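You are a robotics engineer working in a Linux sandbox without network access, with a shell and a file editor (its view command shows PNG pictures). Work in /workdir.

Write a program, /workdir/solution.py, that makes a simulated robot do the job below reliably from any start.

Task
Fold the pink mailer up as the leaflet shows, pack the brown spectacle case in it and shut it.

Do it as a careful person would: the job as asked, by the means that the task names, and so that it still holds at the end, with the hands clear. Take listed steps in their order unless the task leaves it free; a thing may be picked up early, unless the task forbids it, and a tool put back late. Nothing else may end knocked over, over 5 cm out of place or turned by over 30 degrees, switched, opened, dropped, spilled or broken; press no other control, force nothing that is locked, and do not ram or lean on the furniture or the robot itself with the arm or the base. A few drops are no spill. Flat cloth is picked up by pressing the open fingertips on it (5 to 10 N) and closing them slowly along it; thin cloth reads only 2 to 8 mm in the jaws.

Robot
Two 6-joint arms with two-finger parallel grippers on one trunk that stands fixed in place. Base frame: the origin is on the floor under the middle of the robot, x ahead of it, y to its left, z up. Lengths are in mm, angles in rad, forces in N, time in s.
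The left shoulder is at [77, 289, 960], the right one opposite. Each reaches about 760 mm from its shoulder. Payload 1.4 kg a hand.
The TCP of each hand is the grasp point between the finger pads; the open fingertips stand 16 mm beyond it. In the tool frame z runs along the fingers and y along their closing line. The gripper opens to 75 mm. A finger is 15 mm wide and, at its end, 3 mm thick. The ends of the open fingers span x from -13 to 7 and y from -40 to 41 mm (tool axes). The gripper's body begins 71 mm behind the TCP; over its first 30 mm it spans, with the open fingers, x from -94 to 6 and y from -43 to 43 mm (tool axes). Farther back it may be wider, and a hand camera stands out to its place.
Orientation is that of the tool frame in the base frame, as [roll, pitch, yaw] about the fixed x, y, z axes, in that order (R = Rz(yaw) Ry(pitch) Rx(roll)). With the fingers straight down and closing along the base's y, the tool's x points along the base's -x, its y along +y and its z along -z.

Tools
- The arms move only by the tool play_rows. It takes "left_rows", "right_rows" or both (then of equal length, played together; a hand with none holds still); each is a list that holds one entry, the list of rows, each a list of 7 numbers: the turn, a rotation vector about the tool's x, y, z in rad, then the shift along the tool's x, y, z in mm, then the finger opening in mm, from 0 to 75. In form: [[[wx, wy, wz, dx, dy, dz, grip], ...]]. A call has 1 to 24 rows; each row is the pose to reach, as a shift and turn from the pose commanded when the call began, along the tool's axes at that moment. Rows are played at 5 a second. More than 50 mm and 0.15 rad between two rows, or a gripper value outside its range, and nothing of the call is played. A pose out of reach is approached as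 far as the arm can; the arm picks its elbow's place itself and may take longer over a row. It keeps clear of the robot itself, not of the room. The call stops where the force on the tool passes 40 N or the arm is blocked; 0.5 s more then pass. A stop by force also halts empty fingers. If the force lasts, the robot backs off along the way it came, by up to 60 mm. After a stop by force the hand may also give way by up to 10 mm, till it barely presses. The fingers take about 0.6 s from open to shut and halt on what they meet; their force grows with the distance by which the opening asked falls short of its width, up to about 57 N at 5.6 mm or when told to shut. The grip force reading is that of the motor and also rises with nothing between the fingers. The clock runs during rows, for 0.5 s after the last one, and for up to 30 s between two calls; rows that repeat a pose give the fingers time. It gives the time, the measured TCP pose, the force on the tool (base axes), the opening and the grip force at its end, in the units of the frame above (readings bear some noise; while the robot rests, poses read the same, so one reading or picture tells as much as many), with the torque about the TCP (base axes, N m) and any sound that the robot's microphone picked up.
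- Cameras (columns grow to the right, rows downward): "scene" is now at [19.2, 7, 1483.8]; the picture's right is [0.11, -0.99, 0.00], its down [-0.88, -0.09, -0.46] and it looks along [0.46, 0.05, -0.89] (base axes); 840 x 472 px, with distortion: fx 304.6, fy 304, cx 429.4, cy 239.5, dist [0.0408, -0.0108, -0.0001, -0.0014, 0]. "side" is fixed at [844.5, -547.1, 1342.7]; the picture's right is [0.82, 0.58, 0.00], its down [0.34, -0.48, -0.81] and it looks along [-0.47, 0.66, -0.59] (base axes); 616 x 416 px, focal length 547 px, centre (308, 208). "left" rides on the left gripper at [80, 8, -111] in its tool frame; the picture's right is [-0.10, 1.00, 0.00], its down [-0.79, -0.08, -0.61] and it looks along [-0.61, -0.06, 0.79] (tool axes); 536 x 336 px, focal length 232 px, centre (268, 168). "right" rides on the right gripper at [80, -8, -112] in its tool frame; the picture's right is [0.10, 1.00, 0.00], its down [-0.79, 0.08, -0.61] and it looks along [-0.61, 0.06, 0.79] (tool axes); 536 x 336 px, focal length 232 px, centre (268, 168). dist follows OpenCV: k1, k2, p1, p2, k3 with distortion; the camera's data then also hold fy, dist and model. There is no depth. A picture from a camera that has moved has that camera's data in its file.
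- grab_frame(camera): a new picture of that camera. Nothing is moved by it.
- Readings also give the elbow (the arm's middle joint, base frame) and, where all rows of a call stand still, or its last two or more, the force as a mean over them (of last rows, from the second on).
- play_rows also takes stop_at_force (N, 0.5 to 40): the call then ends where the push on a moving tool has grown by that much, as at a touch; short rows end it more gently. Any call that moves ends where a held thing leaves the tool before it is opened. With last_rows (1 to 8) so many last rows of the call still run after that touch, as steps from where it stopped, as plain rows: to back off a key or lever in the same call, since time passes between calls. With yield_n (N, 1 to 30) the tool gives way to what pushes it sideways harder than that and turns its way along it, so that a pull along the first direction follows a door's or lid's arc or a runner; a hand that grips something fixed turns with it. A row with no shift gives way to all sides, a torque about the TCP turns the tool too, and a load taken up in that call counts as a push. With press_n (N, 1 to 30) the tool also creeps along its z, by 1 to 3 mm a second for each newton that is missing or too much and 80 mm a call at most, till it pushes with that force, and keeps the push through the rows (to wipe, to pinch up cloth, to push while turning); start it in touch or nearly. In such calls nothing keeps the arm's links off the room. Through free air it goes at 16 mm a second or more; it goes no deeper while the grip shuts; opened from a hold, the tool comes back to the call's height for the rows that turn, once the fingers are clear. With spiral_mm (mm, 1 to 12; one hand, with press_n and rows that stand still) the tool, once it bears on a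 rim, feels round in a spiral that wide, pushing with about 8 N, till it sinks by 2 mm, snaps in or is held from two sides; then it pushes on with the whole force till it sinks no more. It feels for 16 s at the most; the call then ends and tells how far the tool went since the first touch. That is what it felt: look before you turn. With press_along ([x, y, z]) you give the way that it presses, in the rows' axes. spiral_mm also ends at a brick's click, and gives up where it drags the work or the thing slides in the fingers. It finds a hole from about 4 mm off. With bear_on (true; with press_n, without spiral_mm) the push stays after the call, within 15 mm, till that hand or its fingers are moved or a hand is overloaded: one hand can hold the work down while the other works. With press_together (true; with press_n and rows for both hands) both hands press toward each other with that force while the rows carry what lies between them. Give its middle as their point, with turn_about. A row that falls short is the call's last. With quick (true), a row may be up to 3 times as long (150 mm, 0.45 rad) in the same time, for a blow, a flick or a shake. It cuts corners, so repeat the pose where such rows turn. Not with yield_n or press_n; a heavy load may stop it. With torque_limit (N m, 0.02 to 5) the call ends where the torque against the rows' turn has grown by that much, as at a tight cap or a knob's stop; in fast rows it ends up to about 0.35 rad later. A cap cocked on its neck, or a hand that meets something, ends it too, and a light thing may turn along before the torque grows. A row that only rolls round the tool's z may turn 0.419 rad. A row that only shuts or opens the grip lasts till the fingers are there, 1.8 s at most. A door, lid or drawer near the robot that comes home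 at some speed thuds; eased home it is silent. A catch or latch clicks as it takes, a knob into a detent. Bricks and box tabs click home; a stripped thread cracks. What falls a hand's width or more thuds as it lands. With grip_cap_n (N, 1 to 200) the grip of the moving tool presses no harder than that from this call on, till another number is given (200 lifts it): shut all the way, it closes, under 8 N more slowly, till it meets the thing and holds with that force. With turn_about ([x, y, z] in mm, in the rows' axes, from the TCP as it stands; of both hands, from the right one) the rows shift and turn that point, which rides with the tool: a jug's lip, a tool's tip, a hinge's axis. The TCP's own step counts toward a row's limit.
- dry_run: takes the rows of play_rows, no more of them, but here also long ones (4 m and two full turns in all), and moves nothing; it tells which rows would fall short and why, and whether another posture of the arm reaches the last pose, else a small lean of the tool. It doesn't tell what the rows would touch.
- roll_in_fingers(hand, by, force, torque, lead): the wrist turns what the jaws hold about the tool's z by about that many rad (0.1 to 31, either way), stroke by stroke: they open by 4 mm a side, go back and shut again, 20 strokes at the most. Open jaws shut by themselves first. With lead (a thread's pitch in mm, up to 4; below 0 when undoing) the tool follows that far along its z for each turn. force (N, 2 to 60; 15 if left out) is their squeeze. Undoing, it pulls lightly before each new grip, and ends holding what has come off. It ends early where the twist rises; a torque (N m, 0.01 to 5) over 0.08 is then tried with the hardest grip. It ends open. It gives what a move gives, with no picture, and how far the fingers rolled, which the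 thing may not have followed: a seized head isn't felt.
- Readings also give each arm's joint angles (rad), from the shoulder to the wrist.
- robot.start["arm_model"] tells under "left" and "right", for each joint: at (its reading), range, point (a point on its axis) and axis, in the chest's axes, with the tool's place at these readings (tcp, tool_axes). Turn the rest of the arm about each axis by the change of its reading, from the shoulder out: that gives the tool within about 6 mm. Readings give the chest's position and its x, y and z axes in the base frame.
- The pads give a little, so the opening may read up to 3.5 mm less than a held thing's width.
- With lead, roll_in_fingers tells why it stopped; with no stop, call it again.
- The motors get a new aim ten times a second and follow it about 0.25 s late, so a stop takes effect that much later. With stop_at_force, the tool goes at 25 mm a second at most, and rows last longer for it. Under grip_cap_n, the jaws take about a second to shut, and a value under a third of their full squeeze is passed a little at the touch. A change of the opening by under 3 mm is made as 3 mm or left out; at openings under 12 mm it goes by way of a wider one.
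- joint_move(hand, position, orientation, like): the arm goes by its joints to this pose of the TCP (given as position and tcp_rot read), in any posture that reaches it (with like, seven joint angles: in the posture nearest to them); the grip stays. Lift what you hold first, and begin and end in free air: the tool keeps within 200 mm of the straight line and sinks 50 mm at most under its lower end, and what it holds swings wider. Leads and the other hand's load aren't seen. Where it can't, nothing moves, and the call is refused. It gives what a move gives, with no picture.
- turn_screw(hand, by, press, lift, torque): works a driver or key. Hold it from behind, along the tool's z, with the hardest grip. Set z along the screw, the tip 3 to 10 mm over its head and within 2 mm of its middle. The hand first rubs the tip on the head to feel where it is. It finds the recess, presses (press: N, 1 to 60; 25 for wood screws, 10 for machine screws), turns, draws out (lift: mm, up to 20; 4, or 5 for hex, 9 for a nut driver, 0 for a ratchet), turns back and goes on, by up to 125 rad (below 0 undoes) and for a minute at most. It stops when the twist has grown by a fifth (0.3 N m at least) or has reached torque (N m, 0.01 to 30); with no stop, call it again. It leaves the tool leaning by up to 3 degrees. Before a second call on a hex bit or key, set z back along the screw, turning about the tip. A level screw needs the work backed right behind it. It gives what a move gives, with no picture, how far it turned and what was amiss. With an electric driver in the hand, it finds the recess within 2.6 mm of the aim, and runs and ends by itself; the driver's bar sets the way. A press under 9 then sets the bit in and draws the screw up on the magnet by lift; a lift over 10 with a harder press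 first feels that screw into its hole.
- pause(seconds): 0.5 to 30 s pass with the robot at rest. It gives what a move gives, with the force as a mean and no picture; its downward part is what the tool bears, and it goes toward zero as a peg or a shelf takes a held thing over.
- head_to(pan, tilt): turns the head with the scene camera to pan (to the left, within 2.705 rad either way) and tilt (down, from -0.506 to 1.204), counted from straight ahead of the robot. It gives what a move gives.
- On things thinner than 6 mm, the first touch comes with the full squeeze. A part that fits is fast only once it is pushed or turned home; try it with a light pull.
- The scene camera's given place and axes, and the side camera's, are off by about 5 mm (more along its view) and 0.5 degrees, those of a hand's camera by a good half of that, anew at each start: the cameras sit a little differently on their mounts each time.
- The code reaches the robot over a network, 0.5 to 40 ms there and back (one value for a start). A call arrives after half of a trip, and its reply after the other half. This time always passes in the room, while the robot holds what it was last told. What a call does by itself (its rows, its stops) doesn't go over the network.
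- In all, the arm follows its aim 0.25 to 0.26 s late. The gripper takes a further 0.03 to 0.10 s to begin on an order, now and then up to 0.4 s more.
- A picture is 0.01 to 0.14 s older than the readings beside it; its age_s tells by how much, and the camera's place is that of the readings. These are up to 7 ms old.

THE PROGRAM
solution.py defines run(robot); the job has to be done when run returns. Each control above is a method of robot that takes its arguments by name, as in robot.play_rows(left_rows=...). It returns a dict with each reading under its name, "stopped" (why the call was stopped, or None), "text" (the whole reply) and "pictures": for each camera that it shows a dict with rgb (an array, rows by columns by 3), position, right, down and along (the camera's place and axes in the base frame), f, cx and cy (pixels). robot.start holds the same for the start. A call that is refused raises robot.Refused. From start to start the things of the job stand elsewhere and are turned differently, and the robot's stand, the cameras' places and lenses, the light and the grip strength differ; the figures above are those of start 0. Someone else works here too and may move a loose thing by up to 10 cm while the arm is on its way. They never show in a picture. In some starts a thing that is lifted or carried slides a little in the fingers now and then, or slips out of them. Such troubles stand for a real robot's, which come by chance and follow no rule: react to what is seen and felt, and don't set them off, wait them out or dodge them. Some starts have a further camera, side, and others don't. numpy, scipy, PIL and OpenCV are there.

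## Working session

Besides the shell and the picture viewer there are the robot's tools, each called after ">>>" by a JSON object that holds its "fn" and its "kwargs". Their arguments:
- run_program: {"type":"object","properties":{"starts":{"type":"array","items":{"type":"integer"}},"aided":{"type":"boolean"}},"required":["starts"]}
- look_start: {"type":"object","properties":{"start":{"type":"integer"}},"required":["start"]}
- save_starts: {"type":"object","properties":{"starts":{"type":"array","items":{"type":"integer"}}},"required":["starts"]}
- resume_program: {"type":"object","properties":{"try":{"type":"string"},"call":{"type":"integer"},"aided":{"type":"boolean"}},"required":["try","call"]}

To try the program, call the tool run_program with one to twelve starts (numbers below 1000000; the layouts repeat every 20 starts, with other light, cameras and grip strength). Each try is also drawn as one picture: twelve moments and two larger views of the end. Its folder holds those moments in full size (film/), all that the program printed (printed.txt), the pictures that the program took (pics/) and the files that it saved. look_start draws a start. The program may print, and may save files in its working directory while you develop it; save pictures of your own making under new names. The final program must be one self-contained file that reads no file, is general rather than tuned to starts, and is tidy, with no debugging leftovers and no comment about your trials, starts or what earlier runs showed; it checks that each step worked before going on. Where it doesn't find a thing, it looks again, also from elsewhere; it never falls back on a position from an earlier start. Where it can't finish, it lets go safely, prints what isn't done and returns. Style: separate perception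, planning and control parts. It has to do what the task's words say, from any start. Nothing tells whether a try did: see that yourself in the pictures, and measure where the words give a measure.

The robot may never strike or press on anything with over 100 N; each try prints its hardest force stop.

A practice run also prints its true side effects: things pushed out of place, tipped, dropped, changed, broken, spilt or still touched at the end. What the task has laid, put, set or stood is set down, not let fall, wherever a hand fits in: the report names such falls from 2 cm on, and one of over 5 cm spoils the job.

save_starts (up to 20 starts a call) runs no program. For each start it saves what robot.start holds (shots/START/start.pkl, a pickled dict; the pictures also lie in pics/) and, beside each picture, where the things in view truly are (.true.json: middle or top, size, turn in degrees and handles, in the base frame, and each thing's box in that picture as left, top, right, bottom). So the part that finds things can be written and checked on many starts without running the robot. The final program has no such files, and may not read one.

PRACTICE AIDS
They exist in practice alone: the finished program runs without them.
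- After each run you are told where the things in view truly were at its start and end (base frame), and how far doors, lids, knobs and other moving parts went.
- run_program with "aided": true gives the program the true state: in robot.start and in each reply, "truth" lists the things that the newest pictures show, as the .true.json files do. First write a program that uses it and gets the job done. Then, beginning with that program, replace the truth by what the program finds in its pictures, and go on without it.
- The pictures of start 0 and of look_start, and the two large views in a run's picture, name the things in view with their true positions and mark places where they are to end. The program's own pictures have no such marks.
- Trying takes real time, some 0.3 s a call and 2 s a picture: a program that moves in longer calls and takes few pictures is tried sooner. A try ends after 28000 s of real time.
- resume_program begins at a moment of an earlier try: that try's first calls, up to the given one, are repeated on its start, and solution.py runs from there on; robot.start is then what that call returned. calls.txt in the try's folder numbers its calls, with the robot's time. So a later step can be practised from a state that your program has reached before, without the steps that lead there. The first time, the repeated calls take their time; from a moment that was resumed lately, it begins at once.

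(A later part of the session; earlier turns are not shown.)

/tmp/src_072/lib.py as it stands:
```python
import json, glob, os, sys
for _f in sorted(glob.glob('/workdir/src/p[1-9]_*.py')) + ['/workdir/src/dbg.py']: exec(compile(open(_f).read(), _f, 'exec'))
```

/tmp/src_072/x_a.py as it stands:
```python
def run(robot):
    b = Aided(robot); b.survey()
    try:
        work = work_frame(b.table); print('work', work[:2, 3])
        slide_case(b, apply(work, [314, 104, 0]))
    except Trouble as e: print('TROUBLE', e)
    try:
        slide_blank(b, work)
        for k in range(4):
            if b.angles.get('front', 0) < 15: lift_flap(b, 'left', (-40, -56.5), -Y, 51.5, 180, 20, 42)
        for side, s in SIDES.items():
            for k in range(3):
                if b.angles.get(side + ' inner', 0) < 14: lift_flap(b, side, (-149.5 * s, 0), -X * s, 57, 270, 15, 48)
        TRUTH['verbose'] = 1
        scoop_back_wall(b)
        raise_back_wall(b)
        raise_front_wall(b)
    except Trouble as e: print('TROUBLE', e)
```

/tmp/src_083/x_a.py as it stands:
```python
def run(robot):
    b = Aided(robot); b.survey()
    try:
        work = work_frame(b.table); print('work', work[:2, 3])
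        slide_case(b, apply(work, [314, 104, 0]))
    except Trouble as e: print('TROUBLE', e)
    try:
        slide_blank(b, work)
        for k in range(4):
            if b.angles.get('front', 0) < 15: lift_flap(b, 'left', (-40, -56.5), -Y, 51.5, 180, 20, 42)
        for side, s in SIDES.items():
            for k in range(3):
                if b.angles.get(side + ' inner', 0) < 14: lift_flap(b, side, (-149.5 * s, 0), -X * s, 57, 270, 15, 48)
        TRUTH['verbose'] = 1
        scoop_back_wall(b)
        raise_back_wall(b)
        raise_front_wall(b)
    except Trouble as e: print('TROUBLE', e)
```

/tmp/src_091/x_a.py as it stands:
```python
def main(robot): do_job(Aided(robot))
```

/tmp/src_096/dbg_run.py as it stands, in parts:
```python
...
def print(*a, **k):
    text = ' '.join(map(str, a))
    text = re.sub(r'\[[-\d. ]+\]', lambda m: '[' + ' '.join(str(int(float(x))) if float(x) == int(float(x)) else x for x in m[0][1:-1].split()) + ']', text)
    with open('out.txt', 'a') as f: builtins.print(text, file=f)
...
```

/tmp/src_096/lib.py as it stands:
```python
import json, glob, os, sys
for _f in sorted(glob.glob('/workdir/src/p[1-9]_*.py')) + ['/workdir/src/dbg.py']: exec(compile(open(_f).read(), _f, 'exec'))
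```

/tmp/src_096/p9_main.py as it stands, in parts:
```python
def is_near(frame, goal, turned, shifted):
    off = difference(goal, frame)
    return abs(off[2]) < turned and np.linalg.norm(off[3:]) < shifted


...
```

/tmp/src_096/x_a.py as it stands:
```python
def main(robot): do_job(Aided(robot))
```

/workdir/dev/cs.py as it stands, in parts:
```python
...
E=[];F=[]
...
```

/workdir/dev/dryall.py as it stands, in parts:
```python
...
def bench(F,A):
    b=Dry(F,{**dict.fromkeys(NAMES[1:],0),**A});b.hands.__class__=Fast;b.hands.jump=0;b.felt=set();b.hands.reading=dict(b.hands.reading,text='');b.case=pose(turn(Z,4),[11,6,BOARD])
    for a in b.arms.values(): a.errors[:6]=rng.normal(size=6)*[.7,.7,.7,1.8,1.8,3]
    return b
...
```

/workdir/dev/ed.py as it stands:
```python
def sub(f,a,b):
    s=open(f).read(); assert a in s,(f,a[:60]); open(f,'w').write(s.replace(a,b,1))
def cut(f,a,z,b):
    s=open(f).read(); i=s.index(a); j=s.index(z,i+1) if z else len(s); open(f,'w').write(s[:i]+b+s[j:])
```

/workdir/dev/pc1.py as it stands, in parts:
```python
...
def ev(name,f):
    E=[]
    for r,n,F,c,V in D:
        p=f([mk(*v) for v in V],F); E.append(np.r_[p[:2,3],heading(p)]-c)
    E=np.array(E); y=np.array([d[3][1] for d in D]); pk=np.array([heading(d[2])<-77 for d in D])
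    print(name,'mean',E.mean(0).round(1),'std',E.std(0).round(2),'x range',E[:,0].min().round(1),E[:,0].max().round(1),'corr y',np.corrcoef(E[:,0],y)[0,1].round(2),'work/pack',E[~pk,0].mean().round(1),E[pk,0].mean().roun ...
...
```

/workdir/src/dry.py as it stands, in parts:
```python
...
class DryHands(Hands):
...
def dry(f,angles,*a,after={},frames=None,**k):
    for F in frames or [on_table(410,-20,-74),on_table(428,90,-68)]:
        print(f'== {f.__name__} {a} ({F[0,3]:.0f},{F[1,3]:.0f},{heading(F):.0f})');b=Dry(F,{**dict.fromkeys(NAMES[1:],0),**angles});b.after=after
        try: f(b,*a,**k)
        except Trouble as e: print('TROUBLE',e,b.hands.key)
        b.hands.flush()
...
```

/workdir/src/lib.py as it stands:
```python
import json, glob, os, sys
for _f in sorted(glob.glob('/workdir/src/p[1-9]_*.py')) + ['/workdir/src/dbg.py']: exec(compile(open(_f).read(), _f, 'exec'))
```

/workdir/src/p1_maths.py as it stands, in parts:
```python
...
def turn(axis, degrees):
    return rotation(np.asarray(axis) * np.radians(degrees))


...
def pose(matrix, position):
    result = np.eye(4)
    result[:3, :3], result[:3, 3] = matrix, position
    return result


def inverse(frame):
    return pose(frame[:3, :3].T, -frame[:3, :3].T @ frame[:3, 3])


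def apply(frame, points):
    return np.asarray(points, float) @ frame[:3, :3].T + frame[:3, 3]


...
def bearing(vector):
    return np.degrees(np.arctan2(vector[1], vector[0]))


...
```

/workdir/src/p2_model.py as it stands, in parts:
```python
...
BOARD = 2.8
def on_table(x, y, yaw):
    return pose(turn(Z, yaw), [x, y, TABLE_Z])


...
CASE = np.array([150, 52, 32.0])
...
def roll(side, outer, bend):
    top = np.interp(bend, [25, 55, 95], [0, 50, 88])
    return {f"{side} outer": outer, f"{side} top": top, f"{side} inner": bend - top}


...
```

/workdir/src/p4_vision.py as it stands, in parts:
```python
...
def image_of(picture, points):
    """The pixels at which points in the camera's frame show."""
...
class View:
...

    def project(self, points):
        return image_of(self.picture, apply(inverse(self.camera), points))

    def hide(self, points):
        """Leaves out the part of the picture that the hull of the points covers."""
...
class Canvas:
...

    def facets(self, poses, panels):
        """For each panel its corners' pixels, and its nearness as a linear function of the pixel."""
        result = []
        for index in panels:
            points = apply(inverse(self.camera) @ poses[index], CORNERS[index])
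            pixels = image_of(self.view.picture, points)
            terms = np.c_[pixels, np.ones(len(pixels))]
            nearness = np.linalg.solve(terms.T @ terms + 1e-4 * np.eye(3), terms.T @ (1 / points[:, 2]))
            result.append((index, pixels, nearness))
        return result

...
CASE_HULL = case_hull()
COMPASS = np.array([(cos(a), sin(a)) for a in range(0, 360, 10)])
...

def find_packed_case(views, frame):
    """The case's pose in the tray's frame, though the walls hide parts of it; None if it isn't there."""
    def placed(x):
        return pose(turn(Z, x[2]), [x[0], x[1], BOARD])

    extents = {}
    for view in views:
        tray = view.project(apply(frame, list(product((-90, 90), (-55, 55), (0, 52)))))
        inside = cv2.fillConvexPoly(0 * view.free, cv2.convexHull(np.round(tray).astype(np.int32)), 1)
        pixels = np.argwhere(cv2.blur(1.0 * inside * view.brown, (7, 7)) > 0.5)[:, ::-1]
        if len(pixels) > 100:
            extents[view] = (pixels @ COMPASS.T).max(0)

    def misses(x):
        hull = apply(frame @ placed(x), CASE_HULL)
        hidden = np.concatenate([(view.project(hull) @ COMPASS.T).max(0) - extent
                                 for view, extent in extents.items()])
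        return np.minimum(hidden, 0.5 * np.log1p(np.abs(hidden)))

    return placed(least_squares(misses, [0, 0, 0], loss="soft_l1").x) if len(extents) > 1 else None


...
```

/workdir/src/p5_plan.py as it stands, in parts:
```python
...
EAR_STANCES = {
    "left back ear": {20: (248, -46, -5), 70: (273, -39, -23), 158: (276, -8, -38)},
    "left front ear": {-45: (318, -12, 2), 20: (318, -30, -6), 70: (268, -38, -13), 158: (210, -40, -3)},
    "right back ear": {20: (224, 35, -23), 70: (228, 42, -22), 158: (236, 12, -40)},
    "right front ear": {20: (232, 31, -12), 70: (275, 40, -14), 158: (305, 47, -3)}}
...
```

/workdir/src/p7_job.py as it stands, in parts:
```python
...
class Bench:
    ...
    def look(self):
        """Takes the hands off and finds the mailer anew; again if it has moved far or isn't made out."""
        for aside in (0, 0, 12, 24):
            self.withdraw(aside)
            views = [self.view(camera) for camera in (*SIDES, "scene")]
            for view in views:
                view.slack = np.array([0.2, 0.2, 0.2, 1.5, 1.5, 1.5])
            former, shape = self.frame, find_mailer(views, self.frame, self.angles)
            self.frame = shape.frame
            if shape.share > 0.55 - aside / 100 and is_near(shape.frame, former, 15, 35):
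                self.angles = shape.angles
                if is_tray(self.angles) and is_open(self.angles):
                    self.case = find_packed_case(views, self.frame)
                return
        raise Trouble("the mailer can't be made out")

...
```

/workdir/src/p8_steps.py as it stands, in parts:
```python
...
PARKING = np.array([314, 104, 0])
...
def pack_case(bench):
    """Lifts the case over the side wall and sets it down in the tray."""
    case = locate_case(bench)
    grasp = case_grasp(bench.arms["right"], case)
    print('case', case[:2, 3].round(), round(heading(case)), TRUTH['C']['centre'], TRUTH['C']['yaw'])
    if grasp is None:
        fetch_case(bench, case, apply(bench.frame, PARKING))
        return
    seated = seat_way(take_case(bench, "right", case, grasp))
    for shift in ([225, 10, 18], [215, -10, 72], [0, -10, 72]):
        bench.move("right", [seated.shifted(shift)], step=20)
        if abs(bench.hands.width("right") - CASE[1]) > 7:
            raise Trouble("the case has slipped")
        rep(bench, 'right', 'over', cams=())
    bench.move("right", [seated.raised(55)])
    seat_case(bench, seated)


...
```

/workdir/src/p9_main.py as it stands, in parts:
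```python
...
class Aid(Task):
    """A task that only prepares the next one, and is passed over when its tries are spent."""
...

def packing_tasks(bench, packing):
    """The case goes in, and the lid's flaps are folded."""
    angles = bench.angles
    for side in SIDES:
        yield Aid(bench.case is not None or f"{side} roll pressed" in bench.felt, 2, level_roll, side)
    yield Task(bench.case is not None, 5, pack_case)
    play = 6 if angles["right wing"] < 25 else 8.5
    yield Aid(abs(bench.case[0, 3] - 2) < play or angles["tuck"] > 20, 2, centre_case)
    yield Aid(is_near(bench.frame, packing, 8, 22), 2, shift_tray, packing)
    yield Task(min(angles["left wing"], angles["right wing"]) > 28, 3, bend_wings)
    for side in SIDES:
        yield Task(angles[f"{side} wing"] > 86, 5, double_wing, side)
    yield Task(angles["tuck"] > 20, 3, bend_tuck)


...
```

```bash
cd /workdir; ./step 141_start78 'pack case 1' 260; cat src/dry.py; cat dev/dryall.py; cat src/dbg.py | sed -n 1,129p
```

```text
>> pack case 1
case [630 -279] 1 [640.0, -249.0, 756.0] 4.0
over    r tip [246 10 22] err [0 -4 -5] rot 1 f [0 -1 0] w53/30N box [-1 0 -1] 
over    r tip [233 -10 74] err [-3 -4 -7] rot 1 f [1 3 -1] w53/31N box [-1 0 -1] 
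  ~~ box [-14, -91, 20] call 501 pack_case | bench.move("right", [seated.shifted(shift)], step=20)
over    r tip [22 -8 78] err [1 -2 -3] rot 1 f [0 -1 -1] w53/30N box [-14 -88 15] 
  ~~ box [-6, -254, 80] call 503 pack_case | seat_case(bench, seated)
down    r tip [19 17 19] err [-2 13 10] rot 2 f [0 0 11] w52/29N box [-20 -317 153] 
LOOK18 call 509 t891 at 471,322,-89 moved [-20 -319 155] vs [0 -3 1] 0.92 front=89 back=90 LO=89 LT=90 LI=89 LFE=90 LBE=90 RO=89 RT=89 RI=90 RFE=90 RBE=90 cpu6 ERR 
exec(open('/workdir/src/chk.py').read())
import inspect
def checkq(F,q,ops,angles):
    out={};geo={};pts=place_points(panel_poses(angles),PL,PP)
    for s in q:
        arm=ARMS[s];ch=arm.chain(q[s]);op=ops[s];T=ch[0]
        out[s[0]+'lim']=np.degrees(min((q[s]-arm.limits[0]).min(),(arm.limits[1]-q[s]).min(),2.95-q[s][2],q[s][2]-.35))
        P=apply(T,np.vstack([p for p,_ in parts(s,op)]));C,R=spheres(ch);geo[s]=(P,C,R,op,T)
        beam=lambda p:np.linalg.norm(np.maximum(np.c_[p[:,0]-185,p[:,2]-845],0),axis=1)+np.minimum(np.maximum(p[:,0]-185,p[:,2]-845),0)
        out[s[0]+'beam']=min(beam(P).min(),(beam(C)-R).min())
        leaf=lambda p:np.maximum((545+max(F[1,3]+20,0)*1.05+.5*(p[:,2]-740)-p@INWARD)*.9,p[:,2]-1060)
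        out[s[0]+'leaf']=min(leaf(P).min(),(leaf(C)-R).min())
        loc=apply(inverse(T),P);out[s[0]+'tab']=min(P[loc[:,2]<-10,2].min(),(C[:,2]-R).min())-740
        d=np.minimum(sdist(s,op,inverse(F)@T,pts),(np.linalg.norm(apply(F,pts)[:,None]-C,axis=2)-R).min(1))-1.4
        for i,n in enumerate(NAMES):
            if abs(pts[PL==i,2]).max()>4: out[s[0]+':'+SHORT[n]]=d[PL==i].min()
    a,b=geo['left'],geo['right']
    out['arms']=min(sdist('left',a[3],a[4],b[0]).min(),sdist('right',b[3],b[4],a[0]).min(),(sdist('left',a[3],a[4],b[1])-b[2]).min(),(sdist('right',b[3],b[4],a[1])-a[2]).min(),(np.linalg.norm(a[1][:,None]-b[1],axis=2)-a[2][:,None]-b[2]).min())
    return out
class DryHands(Hands):
    def joints(s,side): return s.goal[side] if hasattr(s,'goal') else s.arms[side].home
    def width(s,side): return s.opening[side] or getattr(s,'fakew',50)
    def on_step(s,*a): pass
    def dwell(s,*a): pass
    def play(s,paths,**o):
        fr=[f for f in inspect.stack(0) if 'p8_' in f.filename or 'p9_' in f.filename];key=(fr[0].function,fr[0].lineno) if fr else ('?',0)
        if key!=s.key: s.flush();s.key=key
        n=max(map(len,paths.values()))
        for k in range(n):
            for side,p in paths.items(): s.goal[side],s.load[side],s.opening[side]=p[max((k+1)*len(p)//n-1,0)]
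            s.n+=1
            if k%2 and k<n-1: continue
            A={**s.b.angles,**(fr[0].frame.f_locals.get('rests',{}) if fr else {})}
            for kk,v in checkq(s.b.frame,s.goal,s.opening,A).items():
                if kk[0] in [x[0] for x in paths] or kk=='arms':
                    if kk not in s.worst or v<s.worst[kk][0]: s.worst[kk]=(v,s.n)
    def flush(s):
        t=' '.join(f'{k}={v:.0f}@{n}' for k,(v,n) in s.worst.items() if v<(8 if ':' in k else 12 if 'tab' in k or 'lim' in k else 35 if 'beam' in k else 20))
        if t: print(f'  {s.key[0]}:{s.key[1]} n{s.n}',t)
        s.worst={};s.n=0
class Dry(Bench):
    def __init__(b,F,angles):
        b.hands=h=DryHands(type('R',(),dict(start=ST0)));h.b=b;h.key=None;h.worst={};h.n=0;b.arms=h.arms;b.frame=F;b.angles=dict(angles);b.watching=set(SIDES);b.entries={}
        t=apply(F,[0,20,20])
        for s in SIDES: h.goal[s]=b.lookout(s)
    def look(b,*a,**k):
        b.angles.update(getattr(b,'after',{}));b.withdraw();b.hands.flush()
def rep(*a,**k): pass
def dry(f,angles,*a,after={},frames=None,**k):
    for F in frames or [on_table(410,-20,-74),on_table(428,90,-68)]:
        print(f'== {f.__name__} {a} ({F[0,3]:.0f},{F[1,3]:.0f},{heading(F):.0f})');b=Dry(F,{**dict.fromkeys(NAMES[1:],0),**angles});b.after=after
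        try: f(b,*a,**k)
        except Trouble as e: print('TROUBLE',e,b.hands.key)
        b.hands.flush()
def zs(b): pass
exec(open('/workdir/src/dry.py').read())
import json
rng=np.random.default_rng(int(sys.argv[2]) if len(sys.argv)>2 else 0)
class Fast(DryHands):
    def play(s,paths,**o):
        for side,p in paths.items():
            q=np.array([s.goal[side]]+[x[0] for x in p]);s.jump=max(s.jump,np.abs(np.diff(q,axis=0)).max());s.goal[side],s.load[side],s.opening[side]=p[-1]
SEEN={};_r=Arm.reach;REL=[0]
def reach(a,goal,point,q):
    q0=q;q=a.solve(goal,q,point=point)[0];lim=np.flatnonzero((q<=a.limits[0]+1e-3)|(q>=a.limits[1]-1e-3))
    if 'v' in sys.argv[1] and (len(lim) or (abs(q-q0).max()>.35 and q0 is not a.home)):
        fr=[f for f in traceback.extract_stack() if 'p8' in f.filename][-1];SEEN[(fr.name,fr.lineno,a.side,tuple(lim.tolist()))]=(q.round(1),(apply(goal,point)[2]-740).round())
    q=_r(a,goal,point,q0);REL[0]=max(REL[0],np.linalg.norm(difference(goal,a.true_pose(q))[:3]));return q
Arm.reach=reach
def bench(F,A):
    b=Dry(F,{**dict.fromkeys(NAMES[1:],0),**A});b.hands.__class__=Fast;b.hands.jump=0;b.felt=set();b.hands.reading=dict(b.hands.reading,text='');b.case=pose(turn(Z,4),[11,6,BOARD])
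    for a in b.arms.values(): a.errors[:6]=rng.normal(size=6)*[.7,.7,.7,1.8,1.8,3]
    return b
if 'c' in sys.argv[1]:
  for n in range(20):
    T=json.load(open(f'/workdir/shots/{n}/pics/000_scene.true.json'));T=T if isinstance(T,list) else T['things'];t=[x for x in T if 'spectacle' in x['name']][0];out=f'{n} {t["centre"][:2]} {t["yaw"]}'
    for k in range(3):
        b=bench(on_table(425,-20,-70),{});case=on_table(*t['centre'][:2],t['yaw']);place=apply(on_table(425,88 if n in(1,5,6,9) else -20,-70),PARKING);out+=' | '
        for _ in range(4):
            for side,goal in (('right',place),('right',HANDOVER),('left',HANDOVER)):
                g=case_grasp(b.arms[side],case,goal)
                if g: case=case_frame(b.arms[side],goal,g);out+=side[0]+('P' if goal is place else 'H')+f'{np.degrees(np.arccos(-g.tool[2,2])):.0f}/{abs(g.place()[0]):.0f} ';break
            else:
                for side in ('right','left'):
                    h=case_hook(b.arms[side],case)
                    if h: case=case@pose(np.eye(3),unit(h.tool[:3,0]*[1,1,0])*95);out+='hook ';break
                else: out+='NONE';break
            if g and goal is place: break
    print(out)
if 's' in sys.argv[1]:
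    L={'left inner':21,'right inner':21};W={**L,'front':88,'back':76,'left front ear':-39,'right front ear':-39};E={**W,'back':66,'front':80,**{e:83 for e in EAR_STANCES}};R={**E,'back':80,**roll('right',90,179)};T={**R,**roll('left',90,179),'front':90,'back':90};Wg={**T,'left wing':42,'right wing':42};D={**T,'left wing':94,'right wing':94,'tuck':33}
    ears=lambda s:[f'{s} back ear',f'{s} front ear']
    for f,A,*a in [(lift_side_flap,{},'left'),(lift_side_flap,{},'right'),(lift_front_wall,L),(scoop_back_wall,{**L,'front':22}),(raise_back_wall,{**L,'front':22,'back':43}),(raise_front_wall,{**L,'front':22,'back':78}),(fold_ears,W,'left',ears('left')),(fold_ears,W,'right',ears('right')),(shift_tray,E,None),(crease_side_wall,E,'right'),(square_walls,E),(close_side_wall,{**E,**roll('right',25,56)},'right'),(crease_side_wall,R,'left'),(crease_side_wall,{**R,**roll('left',30,20)},'left'),(close_side_wall,{**R,**roll('left',25,56)},'left'),(centre_case,T),(carry_tray,T,None),(bend_wings,T),(double_wing,Wg,'left'),(double_wing,{**Wg,'left wing':94},'right'),(bend_tuck,{**D,'tuck':0}),(crease_lid,D),(fold_tuck,{**D,'lid':38}),(shut_lid,{**D,'lid':38,'tuck':64}),(press_lid,{**D,'lid':83,'tuck':95})]:
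        out=''
        if len(sys.argv)>3 and not re.search(sys.argv[3],f.__name__): continue
        for k in range(10):
            pk=A.get('left outer')==90 and f not in (centre_case,carry_tray);c=np.array([[(425,-20,-70),(425,88+k//5*45,-70)],[(398,0,-87),(418,80,-82)]][pk][k%2])+rng.uniform(-1,1,3)*[18,18,8];b=bench(on_table(*c),A);REL[0]=0
            try: f(b,*([on_table(398,0,-87)] if a==[None] else a));out+=f' {REL[0]:.0f}'+(f'(j{b.hands.jump:.1f})' if b.hands.jump>.35 else '')
            except Trouble as e: out+=f' X{c.round().astype(int).tolist()}L{[t.lineno for t in traceback.extract_tb(e.__traceback__) if "p8" in t.filename][-1]}'
        print(f.__name__,*a[:1],out,flush=True)
for k,v in SEEN.items(): print(k,v)

import pickle, time, traceback
np.set_printoptions(suppress=True, linewidth=200)
LOG = []
TRUE_NAMES = {'front wall': 'front', 'back wall': 'back', 'lid': 'lid', 'tuck flap': 'tuck'}
for _s in SIDES:
    TRUE_NAMES.update({f'{_s} outer wall': f'{_s} outer', f'{_s} wall top': f'{_s} top', f'{_s} inner wall': f'{_s} inner', f'{_s} front ear': f'{_s} front ear', f'{_s} back ear': f'{_s} back ear', f'{_s} lid wing': f'{_s} wing'})
def true_frame(truth):
    m = [t for t in truth or [] if t['name'] == 'pink mailer']
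    return on_table(*m[0]['centre'][:2], m[0]['yaw']) if m else None
MID = {n: np.r_[(np.min(p[3], 0) + np.max(p[3], 0)) / 2, 0] for n, p in PANELS.items()}
def true_angles(truth):
    seen = {TRUE_NAMES[t['name'][12:]]: t for t in truth or [] if t['name'][12:] in TRUE_NAMES and 'now' in t}
    A = {k: t['now'] for k, t in seen.items()}; F = true_frame(truth)
    stale = [n for n in NAMES[1:] if n not in A and any(carries(n, k) for k in seen)]
    if stale and F is not None:
        old = TRUTH.get('A', {})
        def res(x):
            P = panel_poses({**A, **dict(zip(stale, x))})
            return np.r_[np.concatenate([apply(F @ P[NAMES.index(k)], MID[k]) - t['centre'] for k, t in seen.items()]), .02 * (x - [old.get(n, 0) for n in stale])]
        A.update(zip(stale, least_squares(res, [old.get(n, 0) + .1 for n in stale]).x))
    return A
def slim(r): return {k: v for k, v in r.items() if k not in ('pictures', 'text', 'truth')}
def dump(robot): pickle.dump(dict(log=LOG, start=robot.start), open('log.pkl', 'wb'))
TRUTH = {}
SHORT = {n: ''.join(w[0] for w in n.split()).upper() if ' ' in n else n for n in NAMES}
def rep(b, side, label, point=TIP, cams=('side',)):
    h = b.hands; cams = cams if TRUTH.get('pics') else ()
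    for c in cams:
        r = b.robot.grab_frame(camera=c if TRUTH.get('side', 1) else 'scene'); TRUTH['F'] = true_frame(r['truth']) if true_frame(r['truth']) is not None else TRUTH.get('F')
        TRUTH.setdefault('A', {}).update(true_angles(r['truth']))
    if not cams:
        t = h.reading.get('truth'); TRUTH.setdefault('A', {}).update(true_angles(t))
        if true_frame(t) is not None: TRUTH['F'] = true_frame(t)
    G = inverse(b.frame); T = G @ h.tool(side); want = G @ h.arms[side].true_pose(h.goal[side]); d = difference(b.frame, TRUTH['off'] @ TRUTH['F'])
    was = TRUTH.get('was', {}); TRUTH['was'] = dict(TRUTH['A'])
    print(f"{label:8s}{side[0]} tip", apply(T, point).round(0), 'err', (apply(T, point) - apply(want, point)).round(0), 'rot', round(np.linalg.norm(difference(want, T)[:3])), 'f', (G[:3, :3] @ h.reading[side + '_contact_force']).round(0),
          f"w{h.width(side):.0f}/{h.reading[side + '_grasp_force']:.0f}N", 'box', d[2:5].round(0), ' '.join(f'{SHORT[k]}={v:.0f}' for k, v in TRUTH['A'].items() if abs(v - was.get(k, 0)) > 1.5))
def zs(b):
    t = b.robot.grab_frame(camera='scene')['truth']
    print('    z', {SHORT[TRUE_NAMES[x['name'][12:]]]: apply(inverse(b.frame), apply(TRUTH['off'], x['centre'])).round(0).tolist() for x in t if x['name'][12:] in ('front wall', 'right front ear', 'left front ear', 'lid')})
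def state(b, name='state', quiet=False):
    h = b.hands
    d = dict(clock=h.reading['clock'], frame=b.frame, angles=b.angles, table_colour=b.table_colour, errors={s: a.errors for s, a in h.arms.items()}, mounts={s: a.mount for s, a in h.arms.items()}, arms={s: vars(a) for s, a in h.arms.items()},
             hands={k: getattr(h, k) for k in 'commanded sense aim goal load opening'.split()}, truth={k: v for k, v in TRUTH.items() if k not in ('bench', 'watch', 'verbose', 'pics')}, extra={k: v for k, v in vars(b).items() if k not in ('robot', 'hands', 'shot', 'views', 'arms', 'entries')})
    pickle.dump(d, open(name + '.pkl', 'wb')); quiet or print('STATE', name, 'clock', h.reading['clock'])
class Counted:
    def __init__(s, robot): s._r = robot
    def __getattr__(s, k):
        a = getattr(s._r, k)
        if k in ('start', 'Refused'): return a
        def f(*x, **y):
            TRUTH['calls'] = TRUTH.get('calls', 0) + 1
            s.last = a(*x, **y); return s.last
        return f
def restore(robot, path, call=None, cls=None):
    robot = Counted(robot)
    d = pickle.load(open(path, 'rb')); cls = cls or Aided; b = cls.__new__(cls); h = Hands.__new__(Hands)
    ref = Hands(type('R', (), dict(start=pickle.load(open('/workdir/shots/0/start.pkl', 'rb'))))); vars(h).update(vars(ref))
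    h.robot, h.reading = robot, robot.start; vars(h).update(d['hands'])
    for s in SIDES: vars(h.arms[s]).update(d['arms'][s])
    b.entries = {}; b.felt = {s + ' wall creased' for s in SIDES if bend_of(d['truth']['A'], s) > 40}; b.case = None; b.elbow_room = 0; vars(b).update(d['extra']); b.robot, b.hands, b.arms = robot, h, h.arms; TRUTH.update(d['truth']); TRUTH['calls'] = call or TRUTH['calls']
    TRUTH['bench'] = lambda: b
    assert abs(d.get('clock', robot.start['clock']) - robot.start['clock']) < .6, 'wrong call'
    return b
def resume(robot, runs='1*'):
    import glob
    for f in sorted(glob.glob(f'/workdir/runs/{runs}/out.txt'), reverse=True):
        for n, t in re.findall(r'LOOK(\d+) call \d+ t(\d+)', open(f).read()):
            p = f[:-7] + f's{int(n):02d}.pkl'
            if abs(int(t) - robot.start['clock']) < 1.1 and glob.glob(p):
                d = pickle.load(open(p, 'rb'))
                if abs(d['clock'] - robot.start['clock']) < .3 and all(np.linalg.norm(d['hands']['commanded'][s][:3, 3] - robot.start[s + '_position']) < 25 for s in SIDES):
                    print('resumed', p); return restore(robot, p)
def fmt(A): return ' '.join(f'{SHORT[k]}={v:.0f}' for k, v in A.items() if abs(v) > 1.5)
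class Aided(Bench):
    """frame by vision, angles by truth; logs each look"""
    def __init__(self, robot): Bench.__init__(self, Counted(robot)); TRUTH['side'] = 'side' in robot.start['pictures']
    def snap(self, camera):
        v = Bench.snap(self, camera); t = self.robot.last.get('truth'); v.name = camera; TRUTH['bench'] = lambda: self
        if 'off' not in TRUTH:
            SURVEY.append((camera, v.picture, v.camera, v.free.copy(), self.hands.joints(camera) if camera in SIDES else None))
        TRUTH.setdefault('A', {}).update(true_angles(t)); TRUTH['T'] = t
        if true_frame(t) is not None: TRUTH['F'] = true_frame(t)
        for c in t or []:
            if c['name'] == 'brown spectacle case': TRUTH['C'] = c
        return v
    def survey(self):
        try: Bench.survey(self)
        finally: pickle.dump((self.robot.start, SURVEY, TRUTH['F']), open('survey.pkl', 'wb'))
        TRUTH['off'] = self.frame @ inverse(TRUTH['F'])
    def estimate(self, views):
        t = time.process_time(); S = _find_mailer(views, self.frame, self.angles); t = time.process_time() - t
        ref = TRUTH['off'] @ TRUTH['F']; A = {**self.angles, **TRUTH['A']}
        n = TRUTH['n'] = TRUTH.get('n', 0) + 1
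        pickle.dump(dict(views=[(v.picture, v.camera, self.table_colour[v.name], v.free) for v in views], before=(self.frame, self.angles), frame=ref, angles=A, truth=TRUTH['T'], off=TRUTH['off']), open(f'look{n:02d}.pkl', 'wb'))
        red = lambda a: {**{k: v for k, v in a.items() if 'top' not in k}, **{s + ' inner': lift_of(a, s) for s in SIDES}}
        err = ' '.join(f'{SHORT[k]}{v - red(A)[k]:+.0f}' for k, v in red(S.angles).items() if abs(v - red(A)[k]) > (3.5 if k in ('back', 'lid', 'front') else 6))
        print(f"LOOK{n} call {TRUTH.get('calls')} t{self.hands.reading['clock']:.0f} at {S.frame[0,3]:.0f},{S.frame[1,3]:.0f},{heading(S.frame):.0f} moved", difference(self.frame, S.frame)[2:5].round(0), 'vs', difference(ref, S.frame)[2:5].round(0), f'{S.share:.2f}', fmt(A), f'cpu{t:.0f}', 'ERR', err)
        return S
    def look(self):
        Bench.look(self); state(self, f"s{TRUTH['n']:02d}", quiet=True)
        c = apply(inverse(TRUTH['F']), TRUTH['C']['centre'])
        if is_tray(self.angles) and self.angles['lid'] < 25 and (self.case is not None or abs(c[0]) < 150):
            print('packed', c.round(), round(wrap(2 * (TRUTH['C']['yaw'] - heading(TRUTH['F']))) / 2), 'seen', self.case is not None and np.r_[self.case[:2, 3], heading(self.case)].round())
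SURVEY = []; _find_mailer = find_mailer
def find_mailer(views, frame, angles): return TRUTH['bench']().estimate(views)
def _on_step(h, side, frame, way, extra):
    if not way.drive.any() or 'off' not in TRUTH: return
    t = h.reading.get('truth'); A = TRUTH.setdefault('A', {}); old = dict(A); A.update(true_angles(t))
    if true_frame(t) is not None: TRUTH['F'] = true_frame(t)
    p = apply(inverse(frame) @ h.tool(side), way.point)
    print(f"  .{side[0]}", apply(inverse(TRUTH['off'] @ TRUTH['F']) @ frame, p).round(0), 'err', (p - way.place()).round(0), f'F{np.linalg.norm(way.force):.0f}{extra:+.0f}', 'box', difference(frame, TRUTH['off'] @ TRUTH['F'])[2:5].round(0), ' '.join(f'{SHORT[k]}={v:.0f}' for k, v in A.items() if abs(v - old.get(k, 0)) > .7))
Hands.on_step = _on_step

def _on_reply(h):
    extra = [l for l in h.reading['text'].split('\n') if not l.startswith(('clock', 'left_', 'right_', 'chest', 'head', 'left joints', 'right joints', 'stops so far'))]
    if extra: print('  !!', f"t{h.reading['clock']:.0f}", extra)
    F = true_frame(h.reading.get('truth'))
    if F is not None:
        d = difference(TRUTH.get('last', F), F)
        if np.linalg.norm(d[2:5] * [2, 1, 1]) > 5:
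            fr = [f for f in traceback.extract_stack() if f.name not in ('<module>', 'run', 'main', 'do_job', 'work_through', 'attempt', '_on_reply', 'play') and f.filename == 'solution.py']
            print('  ~~ box', d[2:5].round().astype(int).tolist(), 'call', TRUTH['calls'], fr[0].name, '|', fr[0].line[:70])
        if np.linalg.norm(d[2:5] * [2, 1, 1]) > 5 or 'last' not in TRUTH: TRUTH['last'] = F
    for s in TRUTH.get('watch', ()): rep(TRUTH['bench'](), s, str(TRUTH['calls']), cams=())
    if TRUTH.get('both'):
        print('     ', TRUTH['calls'], *[f"{s[0]} {difference(h.arms[s].chain(h.aim[s])[0], read_pose(h.reading, s)).round()} q{np.degrees(h.joints(s)).round()}" for s in SIDES], [l for l in h.reading['text'].split('\n') if ' joints' in l or 'stops' in l])
Hands.on_reply = _on_reply
```

```bash
cd /workdir; export OMP_NUM_THREADS=1; ls -la /tmp/pc.pkl dev/pc*.py; cat dev/pc0.py; cat > dev/pc2.py <<'E'
src=open('/workdir/dev/pc1.py').read().split("ev('old'")[0]; exec(src)
print(len(D))
def old(views,frame,w=(1,1,1)):
    def placed(x): return pose(turn(Z, x[2]), [x[0], x[1], BOARD])
    extents = {}
    for view,k in zip(views,w):
        tray = view.project(apply(frame, list(product((-90, 90), (-55, 55), (0, 52)))))
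        inside = cv2.fillConvexPoly(0 * view.free, cv2.convexHull(np.round(tray).astype(np.int32)), 1)
        pixels = np.argwhere(cv2.blur(1.0 * inside * view.brown, (7, 7)) > 0.5)[:, ::-1]
        if len(pixels) > 100 and k: extents[view] = (pixels @ COMPASS.T).max(0)
        elif k: print('few')
    def misses(x):
        hull = apply(frame @ placed(x), CASE_HULL)
        hidden = np.concatenate([(view.project(hull) @ COMPASS.T).max(0) - extent for view, extent in extents.items()])
        return np.minimum(hidden, 0.5 * np.log1p(np.abs(hidden)))
    return placed(least_squares(misses, [0, 0, 0], loss="soft_l1").x)
for w in [(1,1,1),(1,1,0),(0,0,1)]: E=ev(str(w),lambda v,F:old(v,F,w)); print(np.sort(E[:,0])[[0,1,2,3,-4,-3,-2,-1]].round(1))
E
python3 dev/pc2.py; cat dev/cs.py; python3 dev/cs.py 139 141
```

```text
-rw-r--r-- 1 agent agent 8691223 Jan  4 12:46 /tmp/pc.pkl
-rw-r--r-- 1 agent agent    1076 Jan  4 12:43 dev/pc0.py
-rw-r--r-- 1 agent agent    2314 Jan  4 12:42 dev/pc1.py
exec(open('/workdir/src/lib.py').read())
D=[]
for f in sorted(sum((glob.glob(f'/workdir/runs/{p}_*/out.txt') for p in (131,138,139,141)),[])):
    ns=re.findall(r'LOOK(\d+) [^\n]*\npacked',open(f).read())
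    for k,n in enumerate(ns[:3]):
        p=f[:-7]+f'look{int(n):02d}.pkl'
        if not os.path.exists(p): continue
        d=pickle.load(open(p,'rb')); s=pickle.load(open(f[:-7]+f's{int(n):02d}.pkl','rb'))
        if d['angles']['right wing']>25: continue
        T=s['truth']; c=apply(inverse(T['F']),T['C']['centre']); yaw=wrap(2*(T['C']['yaw']-heading(T['F'])))/2
        V=[];W=[]
        for pic,cam,col,free in d['views']:
            v=View(pic,cam); v.free=free; v.sort_colours(col); v.slack=np.array([0.2,0.2,0.2,1.5,1.5,1.5]); W.append(v); V.append(({k:x for k,x in pic.items() if k!='rgb'},cam,np.packbits(v.brown),v.brown.shape))
        S=_find_mailer(W,*d['before']); V=[(v[0],cam,*v[2:]) for v,cam in zip(V,[c.camera for c in S.canvases])]
        D.append((f[14:-8],n,S.frame,np.r_[c[:2],yaw],V))
pickle.dump(D,open('/tmp/pc.pkl','wb')); print(len(D))
90
(1, 1, 1) mean [ 0.1 -1.  -0.8] std [1.17 0.99 0.78] x range -2.8 4.1 corr y -0.46 work/pack 0.4 -0.3
[-2.8 -2.1 -2.  -1.7  2.1  2.8  3.6  4.1]
(1, 1, 0) mean [-0.1 -1.2 -0.7] std [1.18 0.94 0.72] x range -3.1 3.0 corr y -0.4 work/pack 0.1 -0.3
[-3.1 -2.7 -2.3 -2.2  2.2  2.3  2.7  3. ]
(0, 0, 1) mean [ 0.4  0.  -1.2] std [1.48 1.38 1.17] x range -2.4 6.0 corr y -0.45 work/pack 0.9 -0.1
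[-2.4 -2.3 -2.  -1.9  2.9  2.9  5.9  6. ]
import glob,re,sys,numpy as np
E=[];F=[]
for f in sorted(sum((glob.glob(f'runs/{p}_*/out.txt') for p in sys.argv[1:]),[])):
    t=open(f).read()
    L=re.findall(r'packed \[ *(-?\d+)\.? +(-?\d+)\.? +\d+\.?\] (-?\d+) seen \[ *(-?\d+)\.? +(-?\d+)',t)
    if not L: continue
    L=np.array(L,int); e=L[:,3]-L[:,0]; E.append(e.mean()); F.append(e[0])
    m=re.search(r'>> crease lid 1.*?LOOK[^\n]*? lid=(\d+)',t,re.S)
    print(f[5:-8],'true',L[0,0],'->',L[-1,0],'y',L[-1,1],'err',*e,'cc',t.count('>> centre case'),'lid',m and m[1])
print(np.mean(E),np.std(E),np.mean(F),np.std(F))
139_start1013 true 4 -> 3 y 8 err 2 2 0 0 -1 -2 cc 0 lid 39
139_start2072 true 1 -> -1 y 3 err 1 0 0 -2 0 0 cc 0 lid 38
139_start63 true 6 -> 1 y 6 err 2 3 1 1 0 0 -1 cc 1 lid 39
139_start65 true -12 -> -3 y 6 err 3 2 0 0 0 0 0 cc 1 lid 40
139_start67 true 7 -> -1 y 7 err 1 3 0 -1 0 -1 -1 cc 1 lid 40
139_start68 true 2 -> 2 y 4 err 5 3 1 2 1 2 cc 0 lid 40
139_start70 true -5 -> -1 y 5 err 3 -1 0 0 -1 -1 -1 cc 1 lid 40
139_start71 true 2 -> 3 y 5 err 3 0 0 0 0 -1 cc 0 lid 40
139_start75 true 2 -> 1 y 7 err 0 0 1 0 0 0 cc 0 lid 40
139_start77 true -2 -> -2 y 6 err 2 0 0 -1 -1 0 cc 0 lid 41
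141_start72 true 1 -> 0 y 6 err 0 0 0 0 -1 0 cc 0 lid 39
141_start73 true 7 -> 0 y 9 err 2 3 0 0 1 1 -2 cc 1 lid 38
141_start74 true 6 -> -1 y 7 err 2 2 1 0 0 -1 0 cc 1 lid 40
141_start76 true -1 -> -2 y 6 err 2 2 1 0 1 0 cc 0 lid 38
141_start79 true -1 -> -1 y 7 err 2 0 1 0 0 -2 cc 0 lid 41
141_start80 true 5 -> 5 y 8 err 2 0 -1 -1 0 -1 cc 0 lid 31
141_start81 true 1 -> -2 y 12 err 0 -3 -3 -2 -2 -1 cc 0 lid 40
141_start82 true -2 -> -3 y 7 err 3 1 1 0 1 1 cc 0 lid 41
141_start84 true -1 -> -2 y 6 err 2 0 0 -1 -1 1 cc 0 lid 40
141_start86 true -1 -> -3 y 10 err 1 -1 -1 0 -2 -1 cc 0 lid 41
141_start89 true 1 -> 0 y 7 err 1 -1 -1 -2 -2 1 cc 0 lid 41
0.2233560090702948 0.7998783850465718 1.8571428571428572 1.1664236870396087
```

```bash
cd /workdir/src; export OMP_NUM_THREADS=1; cat > /tmp/e.py <<'E'
exec(open('/workdir/dev/ed.py').read())
sub('p7_job.py','''                    self.case = find_packed_case(views, self.frame)''','''                    self.case = find_packed_case(shape.canvases, self.frame)''')
sub('p4_vision.py','''def find_packed_case(views, frame):''','''def find_packed_case(canvases, frame):''')
sub('p4_vision.py','''    extents = {}
    for view in views:
        tray = view.project(apply(frame, list(product((-90, 90), (-55, 55), (0, 52)))))
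        inside = cv2.fillConvexPoly(0 * view.free, cv2.convexHull(np.round(tray).astype(np.int32)), 1)
        pixels = np.argwhere(cv2.blur(1.0 * inside * view.brown, (7, 7)) > 0.5)[:, ::-1]
        if len(pixels) > 100:
            extents[view] = (pixels @ COMPASS.T).max(0)
''','''    extents = {}
    for canvas in canvases:
        tray = canvas.project(apply(frame, list(product((-90, 90), (-55, 55), (0, 52)))))
        inside = cv2.fillConvexPoly(0 * canvas.view.free, cv2.convexHull(np.round(tray).astype(np.int32)), 1)
        pixels = np.argwhere(cv2.blur(1.0 * inside * canvas.view.brown, (7, 7)) > 0.5)[:, ::-1]
        if len(pixels) > 100:
            extents[canvas] = (pixels @ COMPASS.T).max(0)
''')
sub('p4_vision.py','''        hidden = np.concatenate([(view.project(hull) @ COMPASS.T).max(0) - extent
                                 for view, extent in extents.items()])''','''        hidden = np.concatenate([(canvas.project(hull) @ COMPASS.T).max(0) - extent
                                 for canvas, extent in extents.items()])''')
sub('p4_vision.py','''    def facets(self, poses, panels):''','''    def project(self, points):
        return image_of(self.view.picture, apply(inverse(self.camera), points))

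    def facets(self, poses, panels):''')
sub('p9_main.py','''def packing_tasks(bench, packing):
    """The case goes in, and the lid's flaps are folded."""
    angles = bench.angles
''','''def packing_tasks(bench, work, packing):
    """The case goes in, and the lid's flaps are folded."""
    angles = bench.angles
    yield Aid(bench.case is not None or is_near(bench.frame, work, 25, 70), 2, shift_tray, work)
''')
sub('p9_main.py','''    play = 6 if angles["right wing"] < 25 else 8.5
    yield Aid(abs(bench.case[0, 3] - 2) < play or angles["tuck"] > 20, 2, centre_case)''','''    play = 2.5 if angles["right wing"] < 25 else 4.5
    yield Aid(abs(bench.case[0, 3]) < play or angles["tuck"] > 20, 3, centre_case)''')
sub('p9_main.py','packing_tasks(bench, packing)','packing_tasks(bench, work, packing)')
sub('p8_steps.py','([225, 10, 18], [215, -10, 72], [0, -10, 72])','([225, 10, 18], [215, -10, 100], [0, -10, 100])')
E
python3 /tmp/e.py; cat > /tmp/d.py <<'E'
exec(open('/workdir/src/dry.py').read())
TRUTH={'C':{'centre':0,'yaw':0}}
T={**roll('right',90,179),**roll('left',90,179),'front':90,'back':90,**{e:90 for e in EAR_STANCES}}
for F in [on_table(425,-20,-70),on_table(410,-35,-80),on_table(445,0,-58),on_table(425,88,-70),on_table(425,130,-70),on_table(390,-20,-90)]:
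    def locate_case(b):
        p=apply(on_table(425,F[1,3],-70),PARKING); return on_table(*p[:2],bearing(b.arms['right'].points[1]-p))
    DryHands.fakew=CASE[1]
    dry(pack_case,T,frames=[F])
E
python3 /tmp/d.py; grep -h "LOOK" ../runs/14[1]_*/out.txt -A1 | grep -B1 ">> level roll left" | grep -o " at [0-9,-]*"
```

```text
== pack_case () (425,-20,-70)
case [ 630. -279.] -179 0 0
  take_case:33 n28 llim=10@13 rlim=6@14
  take_case:34 n6 rlim=5@3
  take_case:35 n3 rlim=11@1
  take_case:39 n2 rlim=8@2
  pack_case:336 n32 rlim=9@16
  seat_case:355 n5 r:front=7@5
  seat_case:358 n2 r:front=-11@1
  seat_case:359 n12 r:front=-11@1
== pack_case () (410,-35,-80)
case [ 630. -294.] 180 0 0
  take_case:33 n32 llim=10@13 rlim=11@32
  take_case:34 n6 rlim=5@3
  take_case:35 n3 rlim=11@1
  take_case:39 n2 rlim=9@2
  seat_case:355 n5 r:front=7@5
  seat_case:358 n2 r:front=-11@1
  seat_case:359 n12 r:front=-11@1
== pack_case () (445,0,-58)
case [ 630. -259.] -177 0 0
  take_case:33 n27 llim=10@14 rlim=1@15
  take_case:34 n6 rlim=2@3
  take_case:35 n3 rlim=9@1
  take_case:39 n2 rlim=6@2
  pack_case:336 n34 rlim=1@18
  seat_case:355 n5 r:front=7@5
  seat_case:358 n2 r:front=-11@1
  seat_case:359 n12 r:front=-11@1
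== pack_case () (425,88,-70)
case [ 630. -171.] -168 0 0
  take_case:33 n15 llim=10@7
  seat_case:355 n5 r:front=0@5 r:RO=7@5 r:RT=7@5
  seat_case:358 n2 r:front=-12@1 r:RO=7@1 r:RT=7@1
  seat_case:359 n12 r:front=-12@1 r:RO=7@1 r:RT=7@1
== pack_case () (425,130,-70)
case [ 630. -129.] -164 0 0
  take_case:33 n12 llim=10@5 rlim=10@6
  seat_case:355 n5 r:front=0@5 r:RO=7@5 r:RT=7@5
  seat_case:358 n2 r:front=-12@1 r:RO=7@1 r:RT=7@1
  seat_case:359 n12 r:front=-12@1 r:RO=7@1 r:RT=7@1
== pack_case () (390,-20,-90)
case [ 630. -279.] -179 0 0
  take_case:33 n33 llim=10@11 rlim=10@33
  take_case:34 n6 rlim=5@3
  take_case:35 n3 rlim=11@1
  take_case:39 n2 rlim=8@2
  seat_case:355 n5 r:front=7@5
  seat_case:358 n2 r:front=-11@1
  seat_case:359 n12 r:front=-11@1
 at 440,13,-66
 at 443,-4,-70
 at 427,-6,-66
 at 438,-27,-71
 at 437,-31,-69
 at 442,-19,-72
 at 427,-12,-71
 at 425,86,-69
 at 429,-4,-68
 at 432,-12,-70
 at 419,79,-68
 at 443,147,-66
```

```bash
cd /workdir/src; export OMP_NUM_THREADS=1; cat x_a.py; ./mk x_a.py; cd ..; python3 dev/dryall.py s 0 'centre|shift|level'
```

```text
def main(robot): TRUTH['verbose']=0; do_job(Aided(robot))
shift_tray None  0 0 0 0 0 0 0 0 0 0
centre_case  0 0 0 0 0 0 0 0 0 0
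```

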